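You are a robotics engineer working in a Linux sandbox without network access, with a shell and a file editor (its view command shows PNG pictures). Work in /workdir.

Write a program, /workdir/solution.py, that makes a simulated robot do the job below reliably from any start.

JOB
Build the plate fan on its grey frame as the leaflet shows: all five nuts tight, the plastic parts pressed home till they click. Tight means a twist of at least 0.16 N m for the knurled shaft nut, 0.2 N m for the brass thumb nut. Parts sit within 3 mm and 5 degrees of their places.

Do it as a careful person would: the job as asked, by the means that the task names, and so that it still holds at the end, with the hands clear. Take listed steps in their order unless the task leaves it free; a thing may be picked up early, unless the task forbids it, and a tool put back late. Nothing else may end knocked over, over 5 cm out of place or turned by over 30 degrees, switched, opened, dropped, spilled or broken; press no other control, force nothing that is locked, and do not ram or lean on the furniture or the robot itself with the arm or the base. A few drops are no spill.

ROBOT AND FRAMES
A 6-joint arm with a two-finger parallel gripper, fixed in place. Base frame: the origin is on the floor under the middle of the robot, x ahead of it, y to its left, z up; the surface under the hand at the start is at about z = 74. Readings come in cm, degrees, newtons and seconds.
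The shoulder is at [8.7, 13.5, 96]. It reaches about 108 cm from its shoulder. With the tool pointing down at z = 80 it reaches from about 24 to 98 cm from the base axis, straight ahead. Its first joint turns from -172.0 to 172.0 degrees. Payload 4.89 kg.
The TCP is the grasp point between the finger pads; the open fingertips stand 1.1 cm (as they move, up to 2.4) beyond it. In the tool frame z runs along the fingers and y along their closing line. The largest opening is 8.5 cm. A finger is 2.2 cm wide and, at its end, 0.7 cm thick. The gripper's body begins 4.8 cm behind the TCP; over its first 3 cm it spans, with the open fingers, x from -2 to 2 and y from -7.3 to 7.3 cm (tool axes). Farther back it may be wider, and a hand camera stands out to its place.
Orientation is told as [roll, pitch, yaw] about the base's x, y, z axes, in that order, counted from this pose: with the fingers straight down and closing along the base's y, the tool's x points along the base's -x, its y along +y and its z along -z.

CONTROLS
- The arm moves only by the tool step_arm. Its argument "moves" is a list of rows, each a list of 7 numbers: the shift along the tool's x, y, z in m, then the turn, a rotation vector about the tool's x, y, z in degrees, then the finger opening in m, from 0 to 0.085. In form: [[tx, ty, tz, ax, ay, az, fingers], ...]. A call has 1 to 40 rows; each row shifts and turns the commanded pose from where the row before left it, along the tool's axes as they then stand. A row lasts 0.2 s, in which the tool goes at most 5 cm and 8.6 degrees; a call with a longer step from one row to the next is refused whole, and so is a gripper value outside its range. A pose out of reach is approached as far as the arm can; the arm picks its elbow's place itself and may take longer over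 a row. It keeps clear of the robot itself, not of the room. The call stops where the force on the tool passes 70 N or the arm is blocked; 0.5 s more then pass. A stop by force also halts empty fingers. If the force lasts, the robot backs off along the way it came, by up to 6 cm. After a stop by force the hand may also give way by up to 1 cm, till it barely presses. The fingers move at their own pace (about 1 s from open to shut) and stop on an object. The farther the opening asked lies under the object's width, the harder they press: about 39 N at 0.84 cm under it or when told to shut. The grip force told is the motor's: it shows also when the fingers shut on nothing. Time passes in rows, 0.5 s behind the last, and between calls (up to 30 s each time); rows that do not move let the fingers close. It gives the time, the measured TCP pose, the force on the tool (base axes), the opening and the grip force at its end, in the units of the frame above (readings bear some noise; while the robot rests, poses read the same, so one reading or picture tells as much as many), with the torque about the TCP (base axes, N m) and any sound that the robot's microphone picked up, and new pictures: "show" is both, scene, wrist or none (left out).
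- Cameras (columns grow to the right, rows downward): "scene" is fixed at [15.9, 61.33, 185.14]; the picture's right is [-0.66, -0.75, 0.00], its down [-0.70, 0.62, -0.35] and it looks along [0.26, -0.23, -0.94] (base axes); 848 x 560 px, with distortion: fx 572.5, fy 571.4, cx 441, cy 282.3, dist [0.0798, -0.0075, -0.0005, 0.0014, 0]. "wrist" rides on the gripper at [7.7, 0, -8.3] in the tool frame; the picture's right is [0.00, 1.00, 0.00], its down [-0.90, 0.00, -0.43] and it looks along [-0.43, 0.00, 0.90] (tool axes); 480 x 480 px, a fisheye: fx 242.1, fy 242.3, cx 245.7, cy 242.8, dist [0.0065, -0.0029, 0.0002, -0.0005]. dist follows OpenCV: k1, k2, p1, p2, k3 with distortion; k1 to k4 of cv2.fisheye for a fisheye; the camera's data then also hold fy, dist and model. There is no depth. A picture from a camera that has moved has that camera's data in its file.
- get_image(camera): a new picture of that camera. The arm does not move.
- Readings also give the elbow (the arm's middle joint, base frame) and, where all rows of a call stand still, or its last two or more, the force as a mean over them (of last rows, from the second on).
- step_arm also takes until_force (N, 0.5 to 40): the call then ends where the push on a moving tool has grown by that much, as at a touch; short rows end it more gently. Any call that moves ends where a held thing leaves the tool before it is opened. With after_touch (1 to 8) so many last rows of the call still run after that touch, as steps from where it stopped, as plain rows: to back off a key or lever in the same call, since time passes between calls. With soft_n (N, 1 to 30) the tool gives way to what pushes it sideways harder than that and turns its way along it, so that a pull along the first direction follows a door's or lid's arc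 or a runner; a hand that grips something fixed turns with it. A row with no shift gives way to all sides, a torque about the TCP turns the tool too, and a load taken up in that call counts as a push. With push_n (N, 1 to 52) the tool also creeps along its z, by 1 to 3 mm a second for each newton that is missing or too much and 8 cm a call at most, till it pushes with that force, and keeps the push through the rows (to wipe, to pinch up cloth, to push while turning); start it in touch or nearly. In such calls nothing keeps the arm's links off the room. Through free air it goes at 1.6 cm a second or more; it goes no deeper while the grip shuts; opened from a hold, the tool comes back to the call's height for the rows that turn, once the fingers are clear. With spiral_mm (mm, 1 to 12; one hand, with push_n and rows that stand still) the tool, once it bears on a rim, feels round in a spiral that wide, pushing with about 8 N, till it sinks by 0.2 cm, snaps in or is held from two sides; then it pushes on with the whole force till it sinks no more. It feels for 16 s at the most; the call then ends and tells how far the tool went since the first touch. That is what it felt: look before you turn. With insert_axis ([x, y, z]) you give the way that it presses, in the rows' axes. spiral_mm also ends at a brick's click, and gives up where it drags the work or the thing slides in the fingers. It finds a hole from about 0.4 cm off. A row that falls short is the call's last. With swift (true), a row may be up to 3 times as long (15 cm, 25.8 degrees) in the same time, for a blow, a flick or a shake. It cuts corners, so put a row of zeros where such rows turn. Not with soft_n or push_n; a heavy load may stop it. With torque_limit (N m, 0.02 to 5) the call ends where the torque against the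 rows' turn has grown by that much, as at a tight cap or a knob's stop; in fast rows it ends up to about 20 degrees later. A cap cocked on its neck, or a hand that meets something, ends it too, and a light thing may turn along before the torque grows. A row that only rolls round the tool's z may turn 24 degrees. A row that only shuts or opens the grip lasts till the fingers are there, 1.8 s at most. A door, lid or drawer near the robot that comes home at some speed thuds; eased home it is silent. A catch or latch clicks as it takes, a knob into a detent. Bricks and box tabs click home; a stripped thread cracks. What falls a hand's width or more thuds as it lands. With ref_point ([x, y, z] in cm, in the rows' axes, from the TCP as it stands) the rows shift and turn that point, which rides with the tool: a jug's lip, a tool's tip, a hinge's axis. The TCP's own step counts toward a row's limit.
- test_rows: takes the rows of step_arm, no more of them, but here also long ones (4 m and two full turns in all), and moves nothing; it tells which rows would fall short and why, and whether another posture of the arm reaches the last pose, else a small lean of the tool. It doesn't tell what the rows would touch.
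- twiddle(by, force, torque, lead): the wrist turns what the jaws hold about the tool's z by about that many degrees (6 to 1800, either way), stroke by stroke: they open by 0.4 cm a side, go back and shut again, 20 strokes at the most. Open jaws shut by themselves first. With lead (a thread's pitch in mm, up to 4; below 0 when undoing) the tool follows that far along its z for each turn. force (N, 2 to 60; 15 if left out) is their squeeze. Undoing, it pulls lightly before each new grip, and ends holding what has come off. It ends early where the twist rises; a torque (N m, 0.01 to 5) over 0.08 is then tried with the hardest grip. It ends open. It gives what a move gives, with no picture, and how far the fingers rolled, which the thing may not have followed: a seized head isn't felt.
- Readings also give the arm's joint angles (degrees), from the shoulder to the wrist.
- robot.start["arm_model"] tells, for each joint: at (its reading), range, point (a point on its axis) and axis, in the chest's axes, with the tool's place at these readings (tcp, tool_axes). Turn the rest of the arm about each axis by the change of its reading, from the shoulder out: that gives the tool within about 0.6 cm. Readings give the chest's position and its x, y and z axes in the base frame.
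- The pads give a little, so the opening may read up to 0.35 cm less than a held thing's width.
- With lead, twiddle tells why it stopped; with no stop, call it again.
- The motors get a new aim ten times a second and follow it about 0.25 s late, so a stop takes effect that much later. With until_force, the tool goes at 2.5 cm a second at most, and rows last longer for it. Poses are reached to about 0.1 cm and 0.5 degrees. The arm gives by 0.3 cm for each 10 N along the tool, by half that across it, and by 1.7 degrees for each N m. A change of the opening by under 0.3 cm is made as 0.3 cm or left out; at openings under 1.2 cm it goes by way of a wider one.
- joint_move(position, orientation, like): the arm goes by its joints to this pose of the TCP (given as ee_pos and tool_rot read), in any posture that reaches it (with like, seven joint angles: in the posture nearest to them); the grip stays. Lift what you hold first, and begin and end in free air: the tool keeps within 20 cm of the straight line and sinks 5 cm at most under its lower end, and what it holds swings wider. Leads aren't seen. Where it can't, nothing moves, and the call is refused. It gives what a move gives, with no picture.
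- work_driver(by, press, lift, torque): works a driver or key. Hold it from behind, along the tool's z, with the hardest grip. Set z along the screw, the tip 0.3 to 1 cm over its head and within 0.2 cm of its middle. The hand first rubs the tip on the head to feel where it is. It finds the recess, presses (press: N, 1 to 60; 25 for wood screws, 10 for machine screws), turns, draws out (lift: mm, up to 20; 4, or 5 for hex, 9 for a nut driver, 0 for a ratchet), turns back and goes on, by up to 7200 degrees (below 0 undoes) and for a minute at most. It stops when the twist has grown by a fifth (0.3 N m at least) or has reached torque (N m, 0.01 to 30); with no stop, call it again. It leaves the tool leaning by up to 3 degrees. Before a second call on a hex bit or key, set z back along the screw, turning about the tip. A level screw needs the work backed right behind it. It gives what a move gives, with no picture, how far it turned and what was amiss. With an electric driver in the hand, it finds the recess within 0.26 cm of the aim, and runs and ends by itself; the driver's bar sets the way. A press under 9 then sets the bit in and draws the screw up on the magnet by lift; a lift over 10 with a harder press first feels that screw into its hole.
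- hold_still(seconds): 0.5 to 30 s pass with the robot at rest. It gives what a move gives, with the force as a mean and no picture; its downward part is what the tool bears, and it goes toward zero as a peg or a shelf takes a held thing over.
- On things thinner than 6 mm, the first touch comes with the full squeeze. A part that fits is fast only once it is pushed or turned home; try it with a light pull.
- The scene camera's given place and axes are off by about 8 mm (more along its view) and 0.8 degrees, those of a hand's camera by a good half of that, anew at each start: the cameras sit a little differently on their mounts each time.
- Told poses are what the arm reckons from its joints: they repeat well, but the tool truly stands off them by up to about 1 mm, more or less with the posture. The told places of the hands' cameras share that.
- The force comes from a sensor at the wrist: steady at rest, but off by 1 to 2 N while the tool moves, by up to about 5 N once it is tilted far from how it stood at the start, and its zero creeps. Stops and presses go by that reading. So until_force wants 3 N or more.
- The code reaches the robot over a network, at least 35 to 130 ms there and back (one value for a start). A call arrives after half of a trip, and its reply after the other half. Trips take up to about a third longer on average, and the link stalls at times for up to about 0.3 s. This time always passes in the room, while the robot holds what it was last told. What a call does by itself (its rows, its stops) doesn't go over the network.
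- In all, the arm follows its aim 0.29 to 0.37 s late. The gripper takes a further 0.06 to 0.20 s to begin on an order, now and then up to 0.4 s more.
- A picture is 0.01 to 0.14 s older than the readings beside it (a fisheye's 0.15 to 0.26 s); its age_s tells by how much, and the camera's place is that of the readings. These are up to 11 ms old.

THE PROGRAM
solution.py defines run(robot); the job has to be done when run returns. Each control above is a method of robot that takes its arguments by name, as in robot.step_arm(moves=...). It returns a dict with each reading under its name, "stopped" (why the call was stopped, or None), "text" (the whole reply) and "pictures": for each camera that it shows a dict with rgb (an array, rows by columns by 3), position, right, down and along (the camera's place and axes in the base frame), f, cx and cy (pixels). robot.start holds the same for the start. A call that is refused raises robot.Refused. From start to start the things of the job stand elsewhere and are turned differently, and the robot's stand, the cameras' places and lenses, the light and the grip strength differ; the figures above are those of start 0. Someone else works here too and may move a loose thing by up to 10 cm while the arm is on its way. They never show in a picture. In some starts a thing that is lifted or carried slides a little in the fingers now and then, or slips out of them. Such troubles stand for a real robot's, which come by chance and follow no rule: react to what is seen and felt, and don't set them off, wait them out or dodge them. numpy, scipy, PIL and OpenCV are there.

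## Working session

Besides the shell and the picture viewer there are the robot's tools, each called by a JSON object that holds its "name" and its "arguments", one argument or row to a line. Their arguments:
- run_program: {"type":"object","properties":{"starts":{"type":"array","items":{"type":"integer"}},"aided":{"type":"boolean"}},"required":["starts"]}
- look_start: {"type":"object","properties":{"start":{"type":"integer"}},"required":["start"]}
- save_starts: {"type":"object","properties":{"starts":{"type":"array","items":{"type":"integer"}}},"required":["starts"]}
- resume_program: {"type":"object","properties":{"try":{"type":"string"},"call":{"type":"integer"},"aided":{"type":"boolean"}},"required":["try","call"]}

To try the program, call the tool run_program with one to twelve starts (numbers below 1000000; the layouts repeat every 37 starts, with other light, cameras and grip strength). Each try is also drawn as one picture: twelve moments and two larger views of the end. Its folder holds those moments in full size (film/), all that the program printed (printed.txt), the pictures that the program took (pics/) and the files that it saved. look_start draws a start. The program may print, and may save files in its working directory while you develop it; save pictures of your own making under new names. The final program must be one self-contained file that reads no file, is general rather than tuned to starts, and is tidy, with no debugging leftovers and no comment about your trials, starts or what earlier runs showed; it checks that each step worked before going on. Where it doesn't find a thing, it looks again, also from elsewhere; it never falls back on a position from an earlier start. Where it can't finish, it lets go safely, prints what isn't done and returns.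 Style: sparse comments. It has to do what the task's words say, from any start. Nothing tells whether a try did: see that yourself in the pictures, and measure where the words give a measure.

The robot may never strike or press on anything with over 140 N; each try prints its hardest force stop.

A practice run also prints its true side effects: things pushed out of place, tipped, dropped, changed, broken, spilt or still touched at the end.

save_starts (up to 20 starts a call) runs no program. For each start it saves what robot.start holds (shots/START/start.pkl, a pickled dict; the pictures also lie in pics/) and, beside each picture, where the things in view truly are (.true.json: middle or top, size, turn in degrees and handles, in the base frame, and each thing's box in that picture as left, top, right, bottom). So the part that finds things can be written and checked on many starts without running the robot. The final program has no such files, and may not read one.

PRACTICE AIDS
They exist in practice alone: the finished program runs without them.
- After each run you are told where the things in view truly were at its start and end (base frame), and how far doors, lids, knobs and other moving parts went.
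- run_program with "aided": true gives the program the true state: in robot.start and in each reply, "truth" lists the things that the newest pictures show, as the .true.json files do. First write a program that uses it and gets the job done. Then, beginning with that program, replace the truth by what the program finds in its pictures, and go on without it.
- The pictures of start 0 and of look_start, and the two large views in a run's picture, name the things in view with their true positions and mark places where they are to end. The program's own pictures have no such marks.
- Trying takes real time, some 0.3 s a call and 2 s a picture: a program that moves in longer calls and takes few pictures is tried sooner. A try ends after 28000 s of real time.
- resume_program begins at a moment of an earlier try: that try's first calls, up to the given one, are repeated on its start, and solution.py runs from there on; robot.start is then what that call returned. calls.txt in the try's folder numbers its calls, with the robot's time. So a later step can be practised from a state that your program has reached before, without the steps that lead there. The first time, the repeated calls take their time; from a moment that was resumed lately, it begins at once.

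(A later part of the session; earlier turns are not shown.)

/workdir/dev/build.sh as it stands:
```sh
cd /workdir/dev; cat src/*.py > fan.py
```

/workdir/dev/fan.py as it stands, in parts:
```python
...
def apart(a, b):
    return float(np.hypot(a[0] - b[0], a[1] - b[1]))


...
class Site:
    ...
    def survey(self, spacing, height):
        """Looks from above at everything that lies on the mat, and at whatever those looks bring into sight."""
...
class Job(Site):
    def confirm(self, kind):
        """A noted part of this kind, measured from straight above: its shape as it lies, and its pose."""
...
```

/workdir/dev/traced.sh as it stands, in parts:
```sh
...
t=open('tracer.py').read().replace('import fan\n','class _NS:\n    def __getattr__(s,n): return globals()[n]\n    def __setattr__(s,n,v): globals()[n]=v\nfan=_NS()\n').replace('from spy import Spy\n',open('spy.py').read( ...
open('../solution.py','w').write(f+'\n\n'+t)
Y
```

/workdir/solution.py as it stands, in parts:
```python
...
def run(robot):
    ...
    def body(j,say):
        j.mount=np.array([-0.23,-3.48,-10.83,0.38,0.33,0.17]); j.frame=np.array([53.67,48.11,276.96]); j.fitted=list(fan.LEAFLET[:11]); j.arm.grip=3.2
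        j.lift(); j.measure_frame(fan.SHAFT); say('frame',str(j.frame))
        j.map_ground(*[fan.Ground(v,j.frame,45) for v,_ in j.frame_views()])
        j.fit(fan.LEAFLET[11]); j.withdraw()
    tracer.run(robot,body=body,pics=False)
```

{"name": "resume_program", "arguments": {
  "try": "035_start29",
  "call": 671
}}

```text
start 29: the program ran to its end; ended at 1653 s after 75 calls; force stops 0; side effects: none; picture: runs/038_start29/film.png
truly, at the start (base frame, cm): plate fan frame middle [54.2, 45.0, 79.5], turned -83.0 degrees; small stator middle [43.5, 1.4, 75.2], turned -53.0 degrees; sealed bearing middle [37.7, 51.0, 74.5], turned -97.0 degrees; sealed bearing middle [34.4, 77.6, 74.5], turned 116.0 degrees; brass spacer middle [43.3, 66.5, 74.6], turned -22.0 degrees; small rotor middle [54.3, -2.2, 76.9], turned -35.0 degrees; guard sleeve middle [43.2, 20.7, 75.8], turned 28.0 degrees; guard sleeve middle [51.7, 88.3, 75.8], turned -103.0 degrees; guard sleeve middle [55.8, 82.6, 75.8], turned 154.0 degrees; guard sleeve middle [69.4, 82.8, 75.8], turned -124.0 degrees; small wire guard middle [58.5, 70.0, 76.5], turned -90.0 degrees; knurled shaft nut middle [35.7, 18.8, 74.8], turned 170.0 degrees; blue impeller middle [57.7, 21.8, 75.6], turned -90.0 degrees; white nose cap middle [37.9, 9.9, 75.0], turned 94.0 degrees; terminal block middle [44.9, 16.0, 75.1], turned -80.0 degrees; small capacitor middle [32.8, 67.0, 75.3], turned -3.0 degrees
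truly, at the end (base frame, cm): plate fan frame middle [54.1, 45.0, 79.5], turned -83.0 degrees; small rotor middle [53.8, 48.1, 77.8], turned -8.0 degrees; guard sleeve middle [62.7, 41.1, 81.4], turned 25.0 degrees; guard sleeve middle [51.7, 88.3, 75.8], turned -103.0 degrees; guard sleeve middle [55.8, 82.6, 75.8], turned 154.0 degrees; guard sleeve middle [69.4, 82.8, 75.8], turned -124.0 degrees; small wire guard middle [58.5, 70.0, 76.5], turned -90.0 degrees; blue impeller middle [53.8, 48.0, 79.1], turned -90.0 degrees; white nose cap middle [53.8, 48.1, 81.7], turned -149.0 degrees; terminal cover middle [55.3, 35.2, 76.4], turned -83.0 degrees; brass thumb nut middle [41.9, 80.5, 74.8], turned 71.0 degrees; brass thumb nut middle [37.8, 69.7, 74.8], turned 84.0 degrees; brass thumb nut middle [37.5, 57.4, 74.8], turned -42.0 degrees; brass thumb nut middle [43.4, 74.2, 74.8], turned 139.0 degrees; plate fan leaflet middle [84.4, 51.0, 87.3], turned -78.0 degrees
real 148s
```

```bash
cd /workdir/dev; cat /workdir/runs/038_start29/events.txt | cut -c1-200 | head -20; python3 - <<'E'
s=open('../solution.py').read()
s=s.replace("        j.fit(fan.LEAFLET[11])","        j.survey(16,36); j.loose=[f for f in j.loose if f.kind is not fan.SLEEVE or fan.apart(f.pose,(69.4,82.8))<3]\n        conf=j.confirm\n        def confirm(kind):\n            for f in j.loose:\n                if f.kind is kind and fan.apart(f.pose,(69.4,82.8))<3: f.likeness+=0.5\n            return conf(kind)\n        j.confirm=confirm\n        j.fit(fan.LEAFLET[11])")
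open('../solution.py','w').write(s)
E
cat ../solution.py
```

```text
4 fit_frame view -> ((53.67 48.11 277.07) 0.87 369) d(0.00 0.00 0.11)
4 frame [ 53.67152358  48.11441905 277.06673117]
15 fit_frame view -> ((53.71 48.09 277.07) 0.88 391) d(0.04 -0.02 0.00)
15 fit_frame view -> ((53.68 48.06 277.11) 0.85 357) d(0.01 -0.05 0.04)
15 fit_frame view -> ((53.70 48.09 277.09) 0.86 343) d(0.03 -0.02 0.02)
15 fit_frame view -> ((53.67 48.12 277.06) 0.72 305) d(0.00 0.01 -0.00)
15 fit_frame view -> ((53.66 48.04 276.92) 0.74 297) d(-0.01 -0.08 -0.15)
17 fit_frame view -> ((53.68 48.10 277.12) 0.80 341) d(0.01 -0.02 0.05)
28 fit_frame view -> ((53.68 48.11 277.11) 0.88 388) d(0.00 0.01 -0.01)
28 fit_frame view -> ((53.70 48.08 277.16) 0.81 341) d(0.02 -0.01 0.04)
28 fit_frame view -> ((53.70 48.11 277.03) 0.88 354) d(0.02 0.01 -0.09)
28 fit_frame view -> ((53.66 48.09 277.01) 0.81 343) d(-0.02 -0.01 -0.11)
28 fit_frame view -> ((53.65 48.06 277.11) 0.74 294) d(-0.03 -0.04 -0.01)
45 survey 16 36 -> None 
47 fit_part sleeve d(0.05 0.01 0.00) 1.00
47 locate sleeve -> (sleeve (43.19 20.69 0.00)) 
48 plan_grasp sleeve (43.19 20.69 0.00) -> G((43.19 20.69 3.91) 10.00 0 1.60) 
56 fit_part sleeve d(-0.06 -0.03 0.00) 1.00
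58 close_on sleeve G((43.19 20.69 3.91) 10.00 0 1.60) -> True 
60 grasp sleeve (43.19 20.69 0.00) G((43.19 20.69 3.91) 10.00 0 1.60) -> True gap 1.59 yaw 10 tilt -0 (0.02 0.00 3.85)
import sys; sys.path.insert(0,'/workdir/dev')
import tracer, fan, numpy as np
def run(robot):
    robot.start['pictures']=robot.get_image(camera='wrist')['pictures']
    def body(j,say):
        j.mount=np.array([-0.23,-3.48,-10.83,0.38,0.33,0.17]); j.frame=np.array([53.67,48.11,276.96]); j.fitted=list(fan.LEAFLET[:11]); j.arm.grip=3.2
        j.lift(); j.measure_frame(fan.SHAFT); say('frame',str(j.frame))
        j.map_ground(*[fan.Ground(v,j.frame,45) for v,_ in j.frame_views()])
        j.survey(16,36); j.loose=[f for f in j.loose if f.kind is not fan.SLEEVE or fan.apart(f.pose,(69.4,82.8))<3]
        conf=j.confirm
        def confirm(kind):
            for f in j.loose:
                if f.kind is kind and fan.apart(f.pose,(69.4,82.8))<3: f.likeness+=0.5
            return conf(kind)
        j.confirm=confirm
        j.fit(fan.LEAFLET[11]); j.withdraw()
    tracer.run(robot,body=body,pics=False)
```

{"name": "resume_program", "arguments": {
  "try": "035_start29",
  "call": 671
}}

```text
start 29: the program ran to its end; ended at 1791 s after 143 calls; force stops 0; side effects: none; picture: runs/039_start29/film.png
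truly, at the start (base frame, cm): plate fan frame middle [54.2, 45.0, 79.5], turned -83.0 degrees; small stator middle [43.5, 1.4, 75.2], turned -53.0 degrees; sealed bearing middle [37.7, 51.0, 74.5], turned -97.0 degrees; sealed bearing middle [34.4, 77.6, 74.5], turned 116.0 degrees; brass spacer middle [43.3, 66.5, 74.6], turned -22.0 degrees; small rotor middle [54.3, -2.2, 76.9], turned -35.0 degrees; guard sleeve middle [43.2, 20.7, 75.8], turned 28.0 degrees; guard sleeve middle [51.7, 88.3, 75.8], turned -103.0 degrees; guard sleeve middle [55.8, 82.6, 75.8], turned 154.0 degrees; guard sleeve middle [69.4, 82.8, 75.8], turned -124.0 degrees; small wire guard middle [58.5, 70.0, 76.5], turned -90.0 degrees; knurled shaft nut middle [35.7, 18.8, 74.8], turned 170.0 degrees; blue impeller middle [57.7, 21.8, 75.6], turned -90.0 degrees; white nose cap middle [37.9, 9.9, 75.0], turned 94.0 degrees; terminal block middle [44.9, 16.0, 75.1], turned -80.0 degrees; small capacitor middle [32.8, 67.0, 75.3], turned -3.0 degrees
truly, at the end (base frame, cm): plate fan frame middle [46.8, 42.0, 79.5], turned -73.0 degrees; small rotor middle [45.8, 44.9, 77.8], turned -8.0 degrees; guard sleeve middle [43.2, 20.7, 75.8], turned 28.0 degrees; guard sleeve middle [51.7, 88.3, 75.8], turned -103.0 degrees; guard sleeve middle [55.8, 82.6, 75.8], turned 154.0 degrees; guard sleeve middle [55.8, 39.6, 81.4], turned 71.0 degrees; small wire guard middle [58.5, 70.0, 76.5], turned -90.0 degrees; blue impeller middle [45.8, 44.8, 79.1], turned -90.0 degrees; white nose cap middle [45.8, 44.9, 81.7], turned -149.0 degrees; terminal cover middle [49.6, 32.5, 76.4], turned -73.0 degrees; brass thumb nut middle [41.9, 80.5, 74.8], turned 71.0 degrees; brass thumb nut middle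 [37.8, 69.7, 74.8], turned 84.0 degrees; brass thumb nut middle [37.5, 57.4, 74.8], turned -42.0 degrees; brass thumb nut middle [43.4, 74.2, 74.8], turned 139.0 degrees; plate fan leaflet middle [84.4, 51.0, 87.3], turned -78.0 degrees
real 243s
```

```bash
cd /workdir/dev; grep -E "slide_frame|way_for|put_down|DONE|grasp " /workdir/runs/039_start29/events.txt | cut -c1-170; sh build.sh; cp fan.py ../solution.py; cp fan.py fan_v10.py; rm -rf src_v10; cp -r src src_v10; python3 -m pyflakes fan.py 2>/dev/null; grep -nE "open\(|pickle|import " ../solution.py
```

```text
46 plan_grasp sleeve (69.39 82.75 0.00) -> G((68.89 81.88 3.99) 240.00 45 1.60) 
53 way_for_frame <function Job.pick.<locals>.<lambda> at 0x7f22960f11c0> -> (-8.39 -3.26 0.00) 
56 plan_grasp nose cap (53.69 48.09 277.01) 6.70 -> G((53.69 48.09 9.04) 357.01 0 5.20) 
67 slide_frame (-8.39 -3.26 0.00) -> None 
82 plan_grasp sleeve (69.43 82.75 0.00) -> G((68.93 81.88 3.99) 240.00 45 1.60) 
96 grasp sleeve (69.43 82.75 0.00) G((68.93 81.88 3.99) 240.00 45 1.60) -> True gap 1.59 yaw -120 tilt 45 (-2.12 -0.00 3.54)
103 put_down G((42.51 63.91 3.99) 109.16 45 1.60) -> True 
106 plan_grasp sleeve (42.83 62.91 0.00) -> G((42.83 62.91 3.91) 50.00 0 1.60) 
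116 plan_grasp sleeve (42.83 62.91 0.00) -> G((42.83 62.91 3.91) 50.00 0 1.60) 
127 grasp sleeve (42.83 62.91 0.00) G((42.83 62.91 3.91) 50.00 0 1.60) -> True gap 1.55 yaw 50 tilt 0 (0.05 -0.00 3.97)
140 DONE sleeve@(8.0, 8.0) real 241s cpu 7s
2:from dataclasses import dataclass
4:import cv2
5:import numpy as np
6:from scipy.ndimage import binary_fill_holes, distance_transform_edt, label
7:from scipy.optimize import least_squares, minimize
8:from scipy.spatial.transform import Rotation
```

{"name": "run_program", "arguments": {
  "starts": [36,325,326,296,297,298,299,300,301,302,303,304]
}}

```text
start 36: the program ran to its end; ended at 2872 s after 1073 calls; force stops 0; side effects: none; picture: runs/040_start36/film.png
truly, at the start (base frame, cm): plate fan frame middle [61.7, 44.8, 79.5], turned -89.0 degrees; small stator middle [51.2, 21.3, 75.2], turned -90.0 degrees; sealed bearing middle [41.5, 26.3, 74.5], turned -26.0 degrees; sealed bearing middle [54.5, 28.3, 74.5], turned 91.0 degrees; brass spacer middle [49.0, 63.8, 74.6], turned 108.0 degrees; small rotor middle [44.0, 7.1, 76.9], turned 81.0 degrees; guard sleeve middle [41.8, 58.5, 75.8], turned 71.0 degrees; guard sleeve middle [44.3, 47.7, 75.8], turned -67.0 degrees; guard sleeve middle [75.9, 62.9, 75.8], turned -63.0 degrees; guard sleeve middle [40.5, 67.7, 75.8], turned -44.0 degrees; small wire guard middle [66.6, 79.7, 76.5], turned 95.0 degrees; knurled shaft nut middle [46.2, 33.9, 74.8], turned 55.0 degrees; blue impeller middle [67.9, 20.9, 75.6], turned -90.0 degrees; white nose cap middle [58.2, 0.8, 75.0], turned -166.0 degrees; terminal block middle [39.2, 37.4, 75.1], turned 29.0 degrees; small capacitor middle [43.4, 82.3, 75.3], turned -154.0 degrees
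truly, at the end (base frame, cm): plate fan frame middle [61.5, 44.8, 79.5], turned -87.0 degrees; small rotor middle [61.4, 47.9, 77.8], turned -137.0 degrees; guard sleeve middle [53.1, 55.5, 81.4], turned -125.0 degrees; guard sleeve middle [53.8, 39.6, 81.4], turned 156.0 degrees; guard sleeve middle [69.7, 40.3, 81.4], turned 71.0 degrees; small wire guard middle [61.4, 48.0, 82.5], turned -177.0 degrees; blue impeller middle [61.4, 47.8, 79.1], turned -97.0 degrees; white nose cap middle [61.4, 47.9, 81.7], turned -154.0 degrees; terminal cover middle [62.0, 34.9, 76.4], turned 93.0 degrees; brass thumb nut middle [53.8, 39.6, 84.3], turned 164.0 degrees; brass thumb nut middle [69.0, 56.3, 84.3], turned -142.0 degrees; brass thumb nut middle [69.7, 40.3, 84.3], turned -151.0 degrees; brass thumb nut middle [53.0, 55.6, 84.3], turned -120.0 degrees; plate fan leaflet middle [96.4, 50.4, 87.3], turned -69.0 degrees
The fan is built.

start 325: the program ran to its end; ended at 3914 s after 1537 calls; force stops 0; side effects: none; picture: runs/040_start325/film.png
truly, at the start (base frame, cm): plate fan frame middle [54.2, 45.0, 79.5], turned -83.0 degrees; small stator middle [43.5, 1.4, 75.2], turned -53.0 degrees; sealed bearing middle [37.7, 51.0, 74.5], turned -97.0 degrees; sealed bearing middle [34.4, 77.6, 74.5], turned 116.0 degrees; brass spacer middle [43.3, 66.5, 74.6], turned -22.0 degrees; small rotor middle [54.3, -2.2, 76.9], turned -35.0 degrees; guard sleeve middle [43.2, 20.7, 75.8], turned 28.0 degrees; guard sleeve middle [51.7, 88.3, 75.8], turned -103.0 degrees; guard sleeve middle [55.8, 82.6, 75.8], turned 154.0 degrees; guard sleeve middle [69.4, 82.8, 75.8], turned -124.0 degrees; small wire guard middle [58.5, 70.0, 76.5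], turned -90.0 degrees; knurled shaft nut middle [35.7, 18.8, 74.8], turned 170.0 degrees; blue impeller middle [57.7, 21.8, 75.6], turned -90.0 degrees; white nose cap middle [37.9, 9.9, 75.0], turned 94.0 degrees; terminal block middle [44.9, 16.0, 75.1], turned -80.0 degrees; small capacitor middle [32.8, 67.0, 75.3], turned -3.0 degrees
truly, at the end (base frame, cm): plate fan frame middle [46.6, 41.9, 79.5], turned -74.0 degrees; small rotor middle [45.7, 44.8, 77.8], turned -9.0 degrees; guard sleeve middle [35.9, 50.3, 81.4], turned -138.0 degrees; guard sleeve middle [55.6, 39.5, 81.4], turned 26.0 degrees; guard sleeve middle [51.2, 54.7, 81.4], turned -102.0 degrees; guard sleeve middle [40.2, 34.9, 81.4], turned 71.0 degrees; small wire guard middle [45.7, 44.8, 82.5], turned -74.0 degrees; blue impeller middle [45.7, 44.7, 79.1], turned -94.0 degrees; white nose cap middle [45.6, 44.8, 81.8], turned -90.0 degrees; terminal cover middle [49.4, 32.4, 76.4], turned -74.0 degrees; brass thumb nut middle [40.3, 34.9, 84.3], turned 5.0 degrees; brass thumb nut middle [55.7, 39.4, 84.3], turned 22.0 degrees; brass thumb nut middle [51.2, 54.8, 84.3], turned 70.0 degrees; brass thumb nut middle [35.8, 50.3, 84.3], turned 73.0 degrees; plate fan leaflet middle [84.4, 51.0, 87.3], turned -78.0 degrees
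The fan is built.

start 326: the program ran to its end; ended at 2779 s after 1049 calls; force stops 0; side effects: none; picture: runs/040_start326/film.png
truly, at the start (base frame, cm): plate fan frame middle [51.0, 38.9, 79.5], turned -90.0 degrees; small stator middle [58.0, -13.9, 75.2], turned 178.0 degrees; sealed bearing middle [34.6, 45.3, 74.5], turned -148.0 degrees; sealed bearing middle [30.7, 31.9, 74.5], turned 22.0 degrees; brass spacer middle [28.9, 17.9, 74.6], turned 154.0 degrees; small rotor middle [32.8, 6.3, 76.9], turned 100.0 degrees; guard sleeve middle [52.6, 55.0, 75.8], turned 106.0 degrees; guard sleeve middle [29.7, 72.7, 75.8], turned -101.0 degrees; guard sleeve middle [50.3, 84.0, 75.8], turned -130.0 degrees; guard sleeve middle [38.8, 74.5, 75.8], turned 55.0 degrees; small wire guard middle [56.9, 71.7, 76.5], turned 93.0 degrees; knurled shaft nut middle [40.0, 6.9, 74.8], turned -19.0 degrees; blue impeller middle [58.0, 14.6, 75.6], turned -80.0 degrees; white nose cap middle [42.1, 19.6, 75.0], turned 106.0 degrees; terminal block middle [32.2, 26.7, 75.1], turned -85.0 degrees; small capacitor middle [33.3, 38.5, 75.3], turned 8.0 degrees
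truly, at the end (base frame, cm): plate fan frame middle [50.8, 38.9, 79.5], turned -90.0 degrees; small rotor middle [50.8, 42.1, 77.8], turned -129.0 degrees; guard sleeve middle [42.8, 34.1, 81.4], turned 16.0 degrees; guard sleeve middle [42.8, 50.1, 81.4], turned 89.0 degrees; guard sleeve middle [58.8, 50.0, 81.4], turned -26.0 degrees; guard sleeve middle [58.9, 34.1, 81.4], turned 5.0 degrees; small wire guard middle [50.9, 42.0, 82.5], turned 90.0 degrees; blue impeller middle [50.9, 41.9, 79.1], turned -80.0 degrees; white nose cap middle [50.8, 42.1, 81.7], turned 96.0 degrees; terminal cover middle [50.8, 29.0, 76.4], turned 90.0 degrees; brass thumb nut middle [58.8, 34.0, 84.3], turned 55.0 degrees; brass thumb nut middle [42.8, 34.0, 84.3], turned 48.0 degrees; brass thumb nut middle [42.8, 50.0, 84.3], turned -142.0 degrees; brass thumb nut middle [58.8, 50.0, 84.3], turned 171.0 degrees; plate fan leaflet middle [83.2, 43.2, 87.3], turned -78.0 degrees
The fan is built.

start 296: the program ran to its end; ended at 2843 s after 1088 calls; force stops 0; side effects: none; picture: runs/040_start296/film.png
truly, at the start (base frame, cm): plate fan frame middle [52.4, 38.9, 79.5], turned -90.0 degrees; small stator middle [67.8, 27.6, 75.2], turned 156.0 degrees; sealed bearing middle [32.4, 67.3, 74.5], turned 96.0 degrees; sealed bearing middle [35.0, 18.6, 74.5], turned -179.0 degrees; brass spacer middle [41.5, 57.7, 74.6], turned 90.0 degrees; small rotor middle [40.8, 3.7, 76.9], turned -118.0 degrees; guard sleeve middle [35.6, 57.8, 75.8], turned 22.0 degrees; guard sleeve middle [34.1, 44.0, 75.8], turned 156.0 degrees; guard sleeve middle [31.2, 48.3, 75.8], turned 102.0 degrees; guard sleeve middle [39.3, 64.8, 75.8], turned 145.0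 degrees; small wire guard middle [59.5, 66.3, 76.5], turned -1.0 degrees; knurled shaft nut middle [35.9, 23.8, 74.8], turned 87.0 degrees; blue impeller middle [57.3, 14.1, 75.6], turned -88.0 degrees; white nose cap middle [65.0, -6.7, 75.0], turned 142.0 degrees; terminal block middle [38.1, 10.9, 75.1], turned -179.0 degrees; small capacitor middle [34.3, 30.1, 75.3], turned 166.0 degrees
truly, at the end (base frame, cm): plate fan frame middle [52.3, 38.9, 79.5], turned -89.0 degrees; small rotor middle [52.3, 42.0, 77.8], turned -57.0 degrees; guard sleeve middle [44.1, 50.0, 81.4], turned -37.0 degrees; guard sleeve middle [60.2, 50.1, 81.4], turned 66.0 degrees; guard sleeve middle [60.3, 34.2, 81.4], turned -67.0 degrees; guard sleeve middle [44.3, 34.0, 81.4], turned 96.0 degrees; small wire guard middle [52.2, 42.1, 82.5], turned 1.0 degrees; blue impeller middle [52.3, 41.9, 79.1], turned -88.0 degrees; white nose cap middle [52.3, 42.1, 81.8], turned 163.0 degrees; terminal cover middle [52.4, 29.0, 76.4], turned -90.0 degrees; brass thumb nut middle [44.1, 49.9, 84.3], turned -75.0 degrees; brass thumb nut middle [60.1, 50.1, 84.3], turned -150.0 degrees; brass thumb nut middle [44.3, 33.9, 84.3], turned -60.0 degrees; brass thumb nut middle [60.3, 34.1, 84.3], turned 63.0 degrees; plate fan leaflet middle [85.8, 44.8, 87.3], turned -97.0 degrees
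The fan is built.

start 297: the program ran to its end; ended at 2785 s after 1065 calls; force stops 0; side effects: none; picture: runs/040_start297/film.png
truly, at the start (base frame, cm): plate fan frame middle [59.8, 32.8, 79.5], turned -86.0 degrees; small stator middle [42.5, 0.9, 75.2], turned 82.0 degrees; sealed bearing middle [66.8, 51.8, 74.5], turned -115.0 degrees; sealed bearing middle [53.3, 52.8, 74.5], turned -11.0 degrees; brass spacer middle [43.3, 41.0, 74.6], turned -36.0 degrees; small rotor middle [46.2, 9.3, 76.9], turned -102.0 degrees; guard sleeve middle [51.4, 85.7, 75.8], turned -142.0 degrees; guard sleeve middle [40.7, 27.3, 75.8], turned 30.0 degrees; guard sleeve middle [38.1, 52.1, 75.8], turned -90.0 degrees; guard sleeve middle [57.8, 79.1, 75.8], turned -20.0 degrees; small wire guard middle [75.0, 68.4, 76.5], turned 117.0 degrees; knurled shaft nut middle [43.3, 34.5, 74.8], turned -121.0 degrees; blue impeller middle [62.0, 8.4, 75.6], turned -74.0 degrees; white nose cap middle [72.9, -14.2, 75.0], turned 121.0 degrees; terminal block middle [43.3, 17.5, 75.1], turned -131.0 degrees; small capacitor middle [43.3, 52.6, 75.3], turned 151.0 degrees
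truly, at the end (base frame, cm): plate fan frame middle [59.7, 32.6, 79.5], turned -87.0 degrees; small rotor middle [59.5, 35.7, 77.8], turned -38.0 degrees; guard sleeve middle [51.1, 43.2, 81.4], turned -58.0 degrees; guard sleeve middle [67.0, 44.2, 81.4], turned -147.0 degrees; guard sleeve middle [52.0, 27.2, 81.4], turned 93.0 degrees; guard sleeve middle [67.9, 28.2, 81.4], turned 74.0 degrees; small wire guard middle [59.6, 35.7, 82.5], turned -87.0 degrees; blue impeller middle [59.6, 35.6, 79.1], turned -70.0 degrees; white nose cap middle [59.5, 35.7, 81.7], turned 144.0 degrees; terminal cover middle [60.2, 22.7, 76.4], turned 93.0 degrees; brass thumb nut middle [67.9, 28.2, 84.3], turned 39.0 degrees; brass thumb nut middle [51.0, 43.3, 84.3], turned 110.0 degrees; brass thumb nut middle [52.0, 27.3, 84.3], turned 143.0 degrees; brass thumb nut middle [67.0, 44.2, 84.3], turned -87.0 degrees; plate fan leaflet middle [92.8, 30.4, 87.3], turned -104.0 degrees
The fan is built.

start 298: the program ran to its end; ended at 2624 s after 996 calls; force stops 0; side effects: none; picture: runs/040_start298/film.png
truly, at the start (base frame, cm): plate fan frame middle [55.3, 31.4, 79.5], turned -89.0 degrees; small stator middle [40.9, 5.6, 75.2], turned 173.0 degrees; sealed bearing middle [30.1, 58.4, 74.5], turned -120.0 degrees; sealed bearing middle [37.8, 47.4, 74.5], turned -75.0 degrees; brass spacer middle [28.9, 13.5, 74.6], turned -32.0 degrees; small rotor middle [59.6, -9.6, 76.9], turned -43.0 degrees; guard sleeve middle [35.2, 34.5, 75.8], turned 177.0 degrees; guard sleeve middle [37.2, 62.0, 75.8], turned 51.0 degrees; guard sleeve middle [31.1, 35.1, 75.8], turned 31.0 degrees; guard sleeve middle [36.4, 56.5, 75.8], turned -168.0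 degrees; small wire guard middle [59.9, 58.3, 76.5], turned 68.0 degrees; knurled shaft nut middle [36.9, 15.4, 74.8], turned -28.0 degrees; blue impeller middle [57.1, 7.1, 75.6], turned -92.0 degrees; white nose cap middle [48.5, -8.1, 75.0], turned 151.0 degrees; terminal block middle [37.8, 24.9, 75.1], turned 105.0 degrees; small capacitor middle [30.4, 51.2, 75.3], turned -105.0 degrees
truly, at the end (base frame, cm): plate fan frame middle [55.2, 31.4, 79.5], turned -89.0 degrees; small rotor middle [55.1, 34.5, 77.8], turned -22.0 degrees; guard sleeve middle [47.0, 42.3, 81.4], turned 128.0 degrees; guard sleeve middle [47.3, 26.4, 81.4], turned 1.0 degrees; guard sleeve middle [63.3, 26.6, 81.4], turned -159.0 degrees; guard sleeve middle [63.0, 42.6, 81.4], turned 143.0 degrees; small wire guard middle [55.1, 34.4, 82.5], turned 91.0 degrees; blue impeller middle [55.2, 34.4, 79.1], turned -81.0 degrees; white nose cap middle [55.1, 34.5, 81.7], turned -178.0 degrees; terminal cover middle [55.3, 21.5, 76.4], turned 91.0 degrees; brass thumb nut middle [47.3, 26.4, 84.3], turned -155.0 degrees; brass thumb nut middle [63.3, 26.6, 84.3], turned 38.0 degrees; brass thumb nut middle [47.0, 42.4, 84.3], turned -89.0 degrees; brass thumb nut middle [63.0, 42.6, 84.3], turned 149.0 degrees; plate fan leaflet middle [86.3, 38.7, 87.3], turned -84.0 degrees
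The fan is built.

start 299: the program ran to its end; ended at 3242 s after 1223 calls; force stops 0; side effects: none; picture: runs/040_start299/film.png
truly, at the start (base frame, cm): plate fan frame middle [55.9, 37.2, 79.5], turned -96.0 degrees; small stator middle [38.9, 3.0, 75.2], turned 79.0 degrees; sealed bearing middle [34.0, 66.1, 74.5], turned 139.0 degrees; sealed bearing middle [75.4, 49.4, 74.5], turned 102.0 degrees; brass spacer middle [44.2, 74.9, 74.6], turned -54.0 degrees; small rotor middle [39.8, 15.4, 76.9], turned -72.0 degrees; guard sleeve middle [33.8, 37.7, 75.8], turned 45.0 degrees; guard sleeve middle [50.2, 80.4, 75.8], turned 106.0 degrees; guard sleeve middle [48.3, 55.2, 75.8], turned 61.0 degrees; guard sleeve middle [46.5, 70.8, 75.8], turned -176.0 degrees; small wire guard middle [64.7, 68.1, 76.5], turned -76.0 degrees; knurled shaft nut middle [37.7, 31.7, 74.8], turned -53.0 degrees; blue impeller middle [60.5, 14.4, 75.6], turned -90.0 degrees; white nose cap middle [71.6, -6.9, 75.0], turned -169.0 degrees; terminal block middle [65.5, -0.2, 75.1], turned -120.0 degrees; small capacitor middle [40.7, 42.4, 75.3], turned 115.0 degrees
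truly, at the end (base frame, cm): plate fan frame middle [55.7, 37.2, 79.5], turned -96.0 degrees; small rotor middle [56.1, 40.3, 77.8], turned -47.0 degrees; guard sleeve middle [47.3, 33.1, 81.4], turned -141.0 degrees; guard sleeve middle [48.9, 49.1, 81.4], turned 125.0 degrees; guard sleeve middle [63.2, 31.5, 81.4], turned 118.0 degrees; small wire guard middle [56.1, 40.3, 82.5], turned -6.0 degrees; blue impeller middle [56.1, 40.1, 79.1], turned -96.0 degrees; white nose cap middle [56.1, 40.3, 81.7], turned -154.0 degrees; terminal cover middle [54.8, 27.3, 76.4], turned -96.0 degrees; brass thumb nut middle [63.2, 31.5, 84.3], turned -44.0 degrees; brass thumb nut middle [47.3, 33.1, 84.3], turned 74.0 degrees; brass thumb nut middle [48.9, 49.0, 84.3], turned -38.0 degrees; brass thumb nut middle [64.8, 47.4, 84.3], turned 115.0 degrees; plate fan leaflet middle [91.0, 46.6, 87.3], turned -93.0 degrees
The fan is built.

start 300: the program ran to its end; ended at 2566 s after 949 calls; force stops 0; side effects: none; picture: runs/040_start300/film.png
truly, at the start (base frame, cm): plate fan frame middle [60.4, 44.3, 79.5], turned 90.0 degrees; small stator middle [36.4, 9.0, 75.2], turned -45.0 degrees; sealed bearing middle [32.6, 82.6, 74.5], turned -88.0 degrees; sealed bearing middle [44.5, 29.1, 74.5], turned 132.0 degrees; brass spacer middle [47.4, 17.7, 74.6], turned 2.0 degrees; small rotor middle [52.7, -0.3, 76.9], turned -172.0 degrees; guard sleeve middle [33.0, 69.9, 75.8], turned -97.0 degrees; guard sleeve middle [35.0, 86.9, 75.8], turned -159.0 degrees; guard sleeve middle [42.8, 52.0, 75.8], turned -52.0 degrees; guard sleeve middle [40.1, 64.9, 75.8], turned 19.0 degrees; small wire guard middle [56.6, 72.1, 76.5], turned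 89.0 degrees; knurled shaft nut middle [29.9, 57.9, 74.8], turned -110.0 degrees; blue impeller middle [57.9, 20.9, 75.6], turned -93.0 degrees; white nose cap middle [41.3, -4.0, 75.0], turned 135.0 degrees; terminal block middle [34.4, 19.6, 75.1], turned -161.0 degrees; small capacitor middle [41.8, 37.8, 75.3], turned 120.0 degrees
truly, at the end (base frame, cm): plate fan frame middle [60.2, 44.4, 79.5], turned 90.0 degrees; small rotor middle [60.2, 41.3, 77.8], turned -153.0 degrees; guard sleeve middle [68.2, 49.3, 81.4], turned -178.0 degrees; guard sleeve middle [52.2, 33.3, 81.4], turned -71.0 degrees; guard sleeve middle [52.2, 49.3, 81.4], turned -1.0 degrees; small wire guard middle [60.2, 41.3, 82.5], turned 90.0 degrees; blue impeller middle [60.2, 41.2, 79.1], turned -103.0 degrees; white nose cap middle [60.3, 41.3, 81.8], turned 165.0 degrees; terminal cover middle [60.2, 54.3, 76.4], turned -90.0 degrees; brass thumb nut middle [68.2, 49.3, 84.3], turned -34.0 degrees; brass thumb nut middle [52.2, 33.3, 84.3], turned 129.0 degrees; brass thumb nut middle [52.2, 49.3, 84.3], turned 149.0 degrees; plate fan leaflet middle [86.2, 44.1, 87.3], turned -100.0 degrees
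The fan is built.

start 301: the program ran to its end; ended at 2736 s after 987 calls; force stops 0; side effects: none; picture: runs/040_start301/film.png
truly, at the start (base frame, cm): plate fan frame middle [51.8, 38.6, 79.5], turned -91.0 degrees; small stator middle [52.4, 1.0, 75.2], turned -178.0 degrees; sealed bearing middle [46.1, 60.9, 74.5], turned -114.0 degrees; sealed bearing middle [36.0, 42.4, 74.5], turned -117.0 degrees; brass spacer middle [29.3, 31.0, 74.6], turned 140.0 degrees; small rotor middle [40.9, 11.4, 76.9], turned -45.0 degrees; guard sleeve middle [33.1, 37.5, 75.8], turned -142.0 degrees; guard sleeve middle [38.9, 50.7, 75.8], turned -39.0 degrees; guard sleeve middle [31.0, 72.8, 75.8], turned -86.0 degrees; guard sleeve middle [35.4, 72.3, 75.8], turned -52.0 degrees; small wire guard middle [56.5, 77.8, 76.5], turned 79.0 degrees; knurled shaft nut middle [30.5, 24.8, 74.8], turned 16.0 degrees; blue impeller middle [54.3, 15.6, 75.6], turned -91.0 degrees; white nose cap middle [35.7, -2.1, 75.0], turned 62.0 degrees; terminal block middle [28.9, 43.1, 75.1], turned 72.0 degrees; small capacitor middle [53.8, 57.7, 75.3], turned -124.0 degrees
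truly, at the end (base frame, cm): plate fan frame middle [51.7, 38.7, 79.5], turned -91.0 degrees; small rotor middle [51.7, 41.8, 77.8], turned 4.0 degrees; guard sleeve middle [43.6, 33.9, 81.4], turned 27.0 degrees; guard sleeve middle [59.8, 49.7, 81.4], turned -30.0 degrees; guard sleeve middle [43.9, 49.9, 81.4], turned 103.0 degrees; guard sleeve middle [59.6, 33.7, 81.4], turned 157.0 degrees; small wire guard middle [51.8, 41.8, 82.5], turned 179.0 degrees; blue impeller middle [51.7, 41.7, 79.1], turned -92.0 degrees; white nose cap middle [51.7, 41.8, 81.7], turned -139.0 degrees; terminal cover middle [51.5, 28.8, 76.4], turned -91.0 degrees; brass thumb nut middle [59.8, 49.7, 84.3], turned -26.0 degrees; brass thumb nut middle [59.6, 33.7, 84.3], turned 16.0 degrees; brass thumb nut middle [43.6, 33.9, 84.3], turned 166.0 degrees; brass thumb nut middle [43.8, 49.9, 84.3], turned -20.0 degrees; plate fan leaflet middle [81.4, 52.2, 87.3], turned -96.0 degrees
The fan is built.

start 302: the program ran to its end; ended at 2935 s after 1068 calls; force stops 0; side effects: none; picture: runs/040_start302/film.png
truly, at the start (base frame, cm): plate fan frame middle [62.0, -21.6, 79.5], turned -142.0 degrees; small stator middle [37.7, -22.0, 75.2], turned 56.0 degrees; sealed bearing middle [66.5, 2.8, 74.5], turned 96.0 degrees; sealed bearing middle [40.8, -15.0, 74.5], turned -150.0 degrees; brass spacer middle [61.1, -0.2, 74.6], turned 180.0 degrees; small rotor middle [26.7, -41.6, 76.9], turned 118.0 degrees; guard sleeve middle [58.9, 4.0, 75.8], turned 175.0 degrees; guard sleeve middle [69.8, -3.9, 75.8], turned 18.0 degrees; guard sleeve middle [73.1, 1.5, 75.8], turned 1.0 degrees; guard sleeve middle [65.5, 9.5, 75.8], turned 142.0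 degrees; small wire guard middle [92.3, 1.0, 76.5], turned -30.0 degrees; knurled shaft nut middle [39.2, -34.1, 74.8], turned -90.0 degrees; blue impeller middle [47.3, -46.0, 75.6], turned -165.0 degrees; white nose cap middle [27.1, -55.6, 75.0], turned 67.0 degrees; terminal block middle [32.9, -26.7, 75.1], turned 167.0 degrees; small capacitor middle [53.5, -9.3, 75.3], turned 37.0 degrees
truly, at the end (base frame, cm): plate fan frame middle [62.0, -21.6, 79.5], turned -142.0 degrees; small rotor middle [64.4, -19.7, 77.8], turned 126.0 degrees; guard sleeve middle [65.7, -8.5, 81.4], turned -7.0 degrees; guard sleeve middle [63.1, -30.9, 81.4], turned 86.0 degrees; guard sleeve middle [53.2, -18.3, 81.4], turned -40.0 degrees; guard sleeve middle [75.7, -21.0, 81.4], turned -40.0 degrees; small wire guard middle [64.5, -19.7, 82.5], turned -52.0 degrees; blue impeller middle [64.3, -19.7, 79.1], turned -157.0 degrees; white nose cap middle [64.4, -19.7, 81.7], turned 95.0 degrees; terminal cover middle [54.2, -27.7, 76.4], turned -142.0 degrees; brass thumb nut middle [75.6, -21.0, 84.3], turned 109.0 degrees; brass thumb nut middle [65.7, -8.4, 84.3], turned 145.0 degrees; brass thumb nut middle [63.1, -30.9, 84.3], turned 76.0 degrees; brass thumb nut middle [53.2, -18.3, 84.3], turned -67.0 degrees; plate fan leaflet middle [83.5, -49.3, 87.3], turned -139.0 degrees
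The fan is built.

start 303: the program ran to its end; ended at 2569 s after 933 calls; force stops 0; side effects: none; picture: runs/040_start303/film.png
truly, at the start (base frame, cm): plate fan frame middle [50.9, 56.7, 79.5], turned -45.0 degrees; small stator middle [62.7, 30.0, 75.2], turned 39.0 degrees; sealed bearing middle [20.1, 64.3, 74.5], turned -2.0 degrees; sealed bearing middle [33.1, 53.1, 74.5], turned -143.0 degrees; brass spacer middle [55.8, 71.8, 74.6], turned -176.0 degrees; small rotor middle [67.4, 16.9, 76.9], turned -79.0 degrees; guard sleeve middle [41.5, 76.7, 75.8], turned 104.0 degrees; guard sleeve middle [23.7, 54.0, 75.8], turned -33.0 degrees; guard sleeve middle [34.1, 45.7, 75.8], turned 123.0 degrees; guard sleeve middle [20.4, 77.5, 75.8], turned -108.0 degrees; small wire guard middle [30.9, 89.9, 76.5], turned -31.0 degrees; knurled shaft nut middle [27.3, 51.2, 74.8], turned 84.0 degrees; blue impeller middle [75.1, 43.0, 75.6], turned -37.0 degrees; white nose cap middle [52.2, 34.7, 75.0], turned -129.0 degrees; terminal block middle [45.0, 39.9, 75.1], turned 45.0 degrees; small capacitor middle [12.8, 79.7, 75.3], turned -130.0 degrees
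truly, at the end (base frame, cm): plate fan frame middle [50.9, 56.7, 79.5], turned -46.0 degrees; small rotor middle [48.7, 59.0, 77.8], turned -25.0 degrees; guard sleeve middle [37.4, 59.0, 81.4], turned 89.0 degrees; guard sleeve middle [60.1, 58.7, 81.4], turned 151.0 degrees; guard sleeve middle [48.8, 70.2, 81.4], turned -93.0 degrees; guard sleeve middle [48.6, 47.6, 81.4], turned -133.0 degrees; small wire guard middle [48.7, 58.9, 82.5], turned 45.0 degrees; blue impeller middle [48.9, 58.9, 79.1], turned -12.0 degrees; white nose cap middle [48.7, 58.9, 81.8], turned -95.0 degrees; terminal cover middle [57.8, 49.6, 76.4], turned 135.0 degrees; brass thumb nut middle [60.0, 58.7, 84.3], turned 30.0 degrees; brass thumb nut middle [48.8, 70.2, 84.3], turned -166.0 degrees; brass thumb nut middle [48.6, 47.6, 84.3], turned 165.0 degrees; brass thumb nut middle [37.4, 59.0, 84.3], turned 65.0 degrees; plate fan leaflet middle [78.3, 78.0, 87.3], turned -32.0 degrees
The fan is built.

start 304: the program ran to its end; ended at 3243 s after 1341 calls; force stops 0; side effects: none; picture: runs/040_start304/film.png
truly, at the start (base frame, cm): plate fan frame middle [61.4, 32.3, 79.5], turned -1.0 degrees; small stator middle [55.3, -12.4, 75.2], turned -128.0 degrees; sealed bearing middle [52.1, 10.9, 74.5], turned -19.0 degrees; sealed bearing middle [42.2, 16.4, 74.5], turned -126.0 degrees; brass spacer middle [50.5, 61.5, 74.6], turned 84.0 degrees; small rotor middle [51.5, 4.0, 76.9], turned -90.0 degrees; guard sleeve middle [72.6, 45.8, 75.8], turned 44.0 degrees; guard sleeve middle [70.5, 73.8, 75.8], turned 34.0 degrees; guard sleeve middle [48.4, 67.6, 75.8], turned 102.0 degrees; guard sleeve middle [41.9, 59.1, 75.8], turned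 -113.0 degrees; small wire guard middle [63.5, 60.0, 76.5], turned -90.0 degrees; knurled shaft nut middle [49.9, 17.2, 74.8], turned 15.0 degrees; blue impeller middle [69.4, 9.2, 75.6], turned -86.0 degrees; white nose cap middle [43.1, 4.9, 75.0], turned -166.0 degrees; terminal block middle [48.7, 47.6, 75.1], turned -155.0 degrees; small capacitor middle [44.5, 40.7, 75.3], turned 86.0 degrees
truly, at the end (base frame, cm): plate fan frame middle [61.3, 32.4, 79.5], turned -1.0 degrees; small rotor middle [58.3, 32.4, 77.8], turned -81.0 degrees; guard sleeve middle [66.4, 40.2, 81.4], turned -37.0 degrees; guard sleeve middle [50.4, 40.6, 81.4], turned 138.0 degrees; guard sleeve middle [66.1, 24.2, 81.4], turned -174.0 degrees; small wire guard middle [58.3, 32.4, 82.5], turned -91.0 degrees; blue impeller middle [58.3, 32.3, 79.1], turned -87.0 degrees; white nose cap middle [58.3, 32.4, 81.7], turned -107.0 degrees; terminal cover middle [71.2, 32.2, 76.4], turned 179.0 degrees; brass thumb nut middle [66.4, 40.3, 84.3], turned 113.0 degrees; brass thumb nut middle [37.4, 44.6, 74.8], turned 21.0 degrees; brass thumb nut middle [50.0, 24.6, 84.4], turned -122.0 degrees; brass thumb nut middle [51.1, 53.2, 74.8], turned -119.0 degrees
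Stopped: the thumb nut did not go tight on its seat. Not fitted: thumb nut, thumb nut, thumb nut.
```

```bash
cd /workdir/runs/040_start304; tail -40 calls.txt; cat printed.txt | tail -5; ls pics | tail -12; ls film
```

```text
1302 2758.6 s step_arm
1303 2760.5 s step_arm
1304 2765.3 s step_arm
1305 2766.8 s step_arm
1306 2768.2 s step_arm
1307 2769.6 s step_arm
1308 2770.9 s step_arm
1309 2774.3 s step_arm
1310 2774.4 s test_rows
1311 2776.9 s step_arm
1312 2778.1 s step_arm
1313 2779.6 s step_arm
1314 2784.6 s step_arm
1315 2786.0 s step_arm
1316 2787.4 s step_arm
1317 2788.9 s step_arm
1318 2790.3 s step_arm
1319 2790.4 s get_image
1320 2792.5 s step_arm
1321 2793.9 s step_arm
1322 2793.9 s get_image
1323 2796.4 s step_arm
1324 2800.5 s step_arm
1325 2801.7 s step_arm
1326 2803.1 s step_arm
1327 2804.6 s step_arm
1328 2806.0 s step_arm
1329 2806.1 s get_image
1330 2809.2 s step_arm
1331 2810.4 s step_arm
1332 2874.1 s twiddle
1333 2935.8 s twiddle
1334 2997.5 s twiddle
1335 3057.9 s twiddle
1336 3118.0 s twiddle
1337 3178.7 s twiddle
1338 3238.6 s twiddle
1339 3239.8 s step_arm
1340 3240.9 s step_arm
1341 3242.5 s step_arm
Stopped: the thumb nut did not go tight on its seat. Not fitted: thumb nut, thumb nut, thumb nut.
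964_wrist.json
964_wrist.png
966_wrist.json
966_wrist.png
969_wrist.json
969_wrist.png
988_wrist.json
988_wrist.png
991_wrist.json
991_wrist.png
999_wrist.json
999_wrist.png
00_0s.png
01_81s.png
02_146s.png
03_292s.png
04_563s.png
05_778s.png
06_1080s.png
07_1339s.png
08_1831s.png
09_2534s.png
10_2809s.png
11_3243s.png
```

View /workdir/runs/040_start304/film.png

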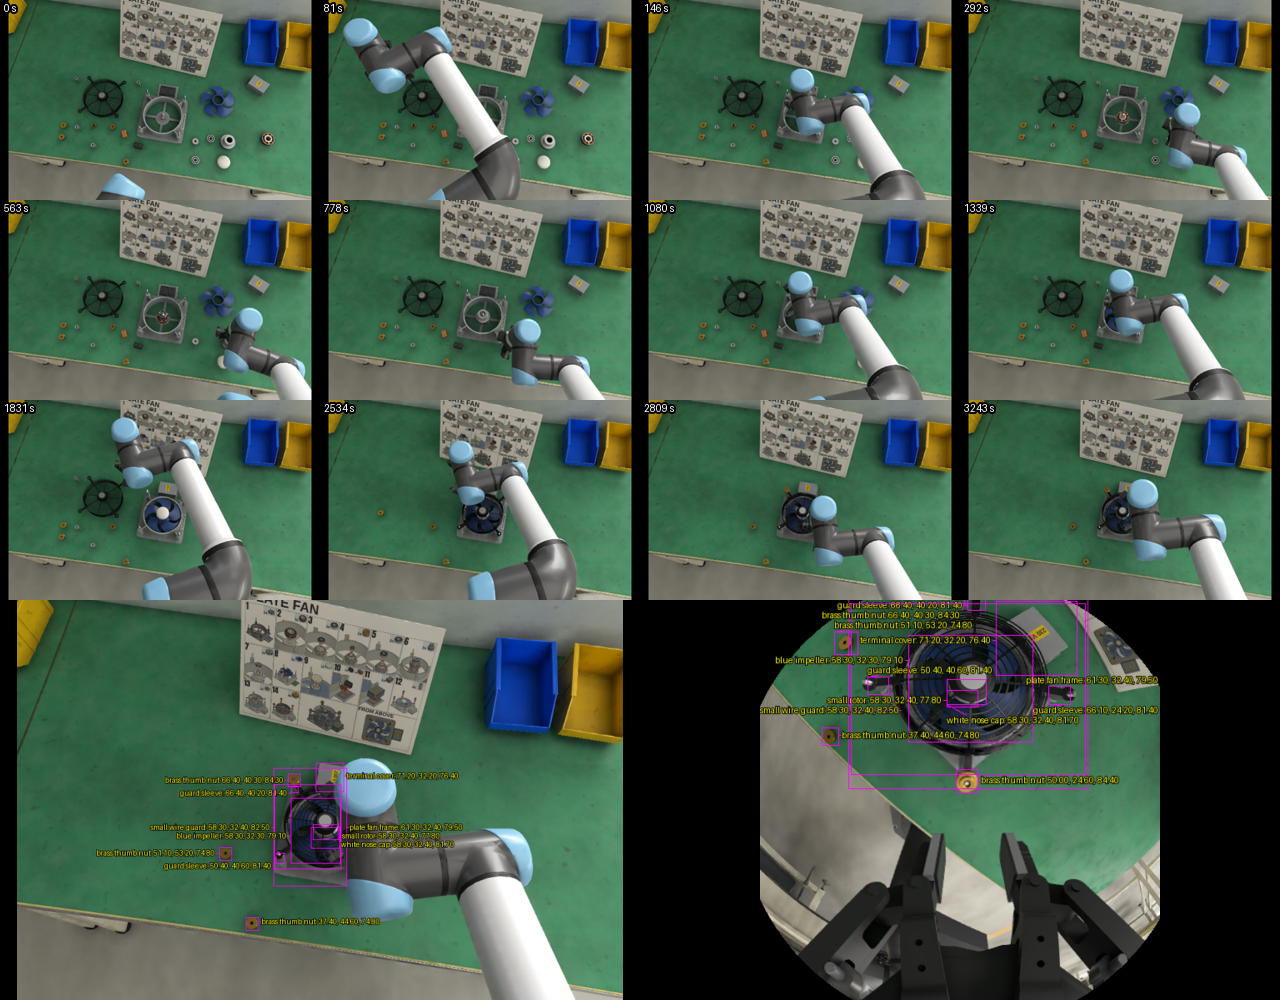

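View /workdir/runs/040_start300/film.png

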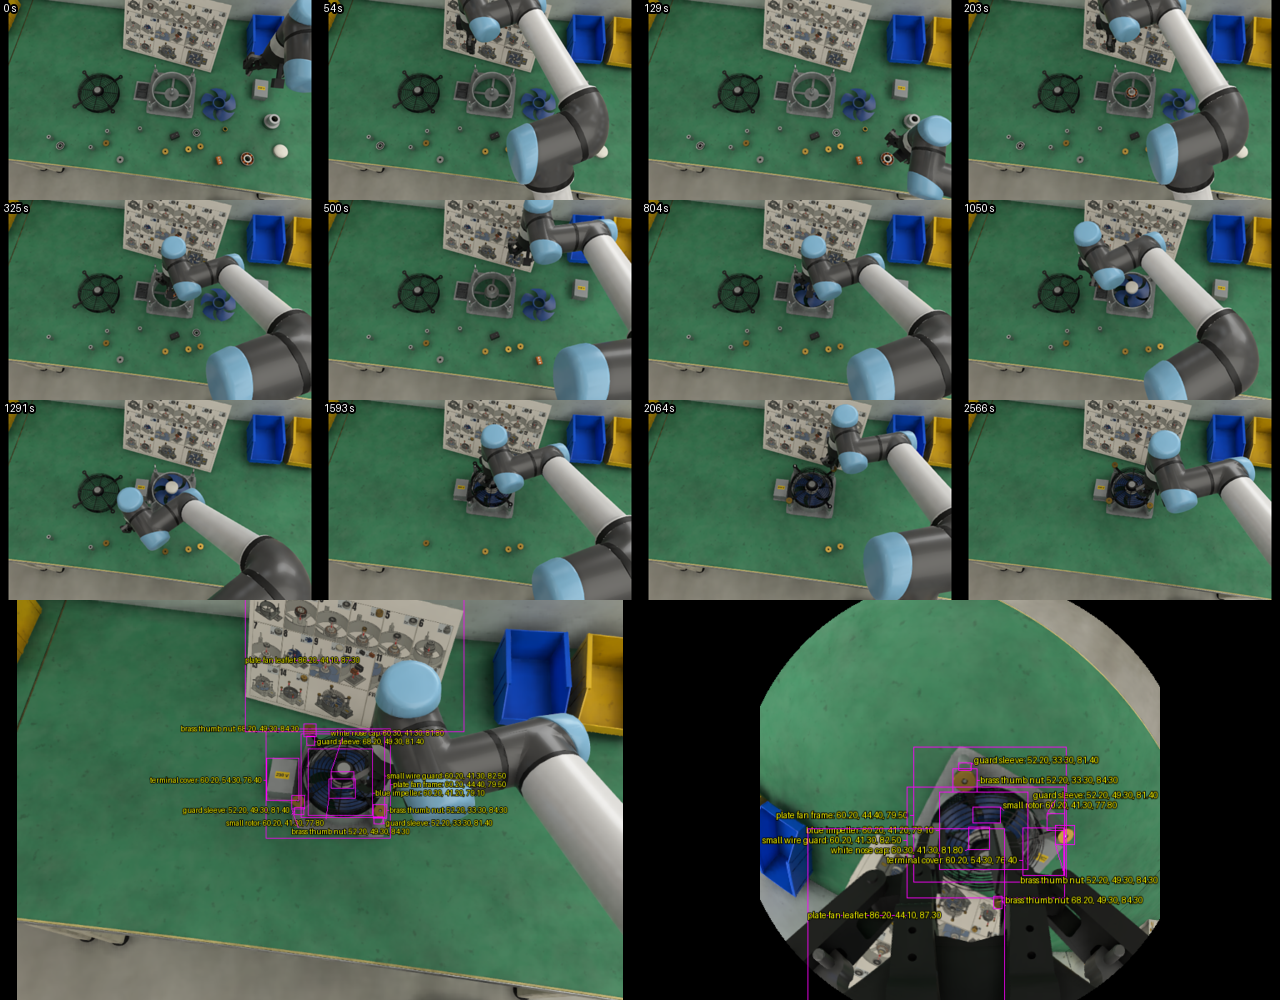

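```bash
cd /workdir/runs/040_start304; grep -n twiddle calls.txt | tr '\n' ';'; echo; ls pics/*_wrist.png | sed 's/pics\///;s/_wrist.png//' | sort -n | awk '$1>1000' | tr '\n' ' '; python3 - <<'E'
import cv2,glob,numpy as np
ns=sorted(int(f.split('/')[-1].split('_')[0]) for f in glob.glob('pics/*_wrist.png'))
ns=[n for n in ns if n>1130][-30:]
T=[]
for n in ns:
    im=cv2.resize(cv2.imread(f'pics/{n:03d}_wrist.png'),(260,260),interpolation=cv2.INTER_AREA); cv2.putText(im,str(n),(2,16),0,.6,(0,255,255),2); T.append(im)
while len(T)%6: T.append(T[0]*0)
cv2.imwrite('/tmp/m304.png',np.vstack([np.hstack(T[i:i+6]) for i in range(0,len(T),6)]))
E
cd /workdir/dev; grep -n "THUMB\b" fan.py; sed -n '/^THUMB/,/^[A-Z]* = /p' fan.py
```

```text
527:527 1080.4 s twiddle;528:528 1144.0 s twiddle;529:529 1179.0 s twiddle;1241:1241 2534.0 s twiddle;1242:1242 2595.9 s twiddle;1243:1243 2640.3 s twiddle;1332:1332 2874.1 s twiddle;1333:1333 2935.8 s twiddle;1334:1334 2997.5 s twiddle;1335:1335 3057.9 s twiddle;1336:1336 3118.0 s twiddle;1337:1337 3178.7 s twiddle;1338:1338 3238.6 s twiddle;
1006 1008 1010 1012 1015 1017 1019 1036 1039 1045 1052 1054 1056 1059 1061 1063 1065 1071 1077 1080 1089 1109 1112 1121 1132 1135 1153 1156 1162 1171 1173 1190 1193 1203 1210 1212 1214 1217 1220 1223 1225 1234 1237 1243 1250 1252 1254 1256 1260 1263 1265 1271 1274 1276 1296 1299 1307 1319 1321 1323 1325 1328 1330 1333 1338 1347 1350 1355 1357 1359 1361 1363 1365 1367 1369 1371 1390 1393 1400 121:THUMB = Kind("thumb nut", 1.5, ((1.2, BRASS), (0.3, BLACK)), (1.2, 0.3), WARM, 2.4, 0.3, 1.2)
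156:    *(Step(THUMB, stud, 11.0, 11.0, 10.2, 9.55, pitch=1.0, twist=0.26) for stud in STUDS))
699:    wide = wide_end(blob) if kind in (ROTOR, CAP, NUT, THUMB) else None
701:        centre, yaw = blob.mean(0), wide + 180 * (kind in (NUT, THUMB))
THUMB = Kind("thumb nut", 1.5, ((1.2, BRASS), (0.3, BLACK)), (1.2, 0.3), WARM, 2.4, 0.3, 1.2)
SPINDLE = Kind("shaft", 7.8, (), (0.6,), PALE, 1.2, 4.2, 0.6)
```

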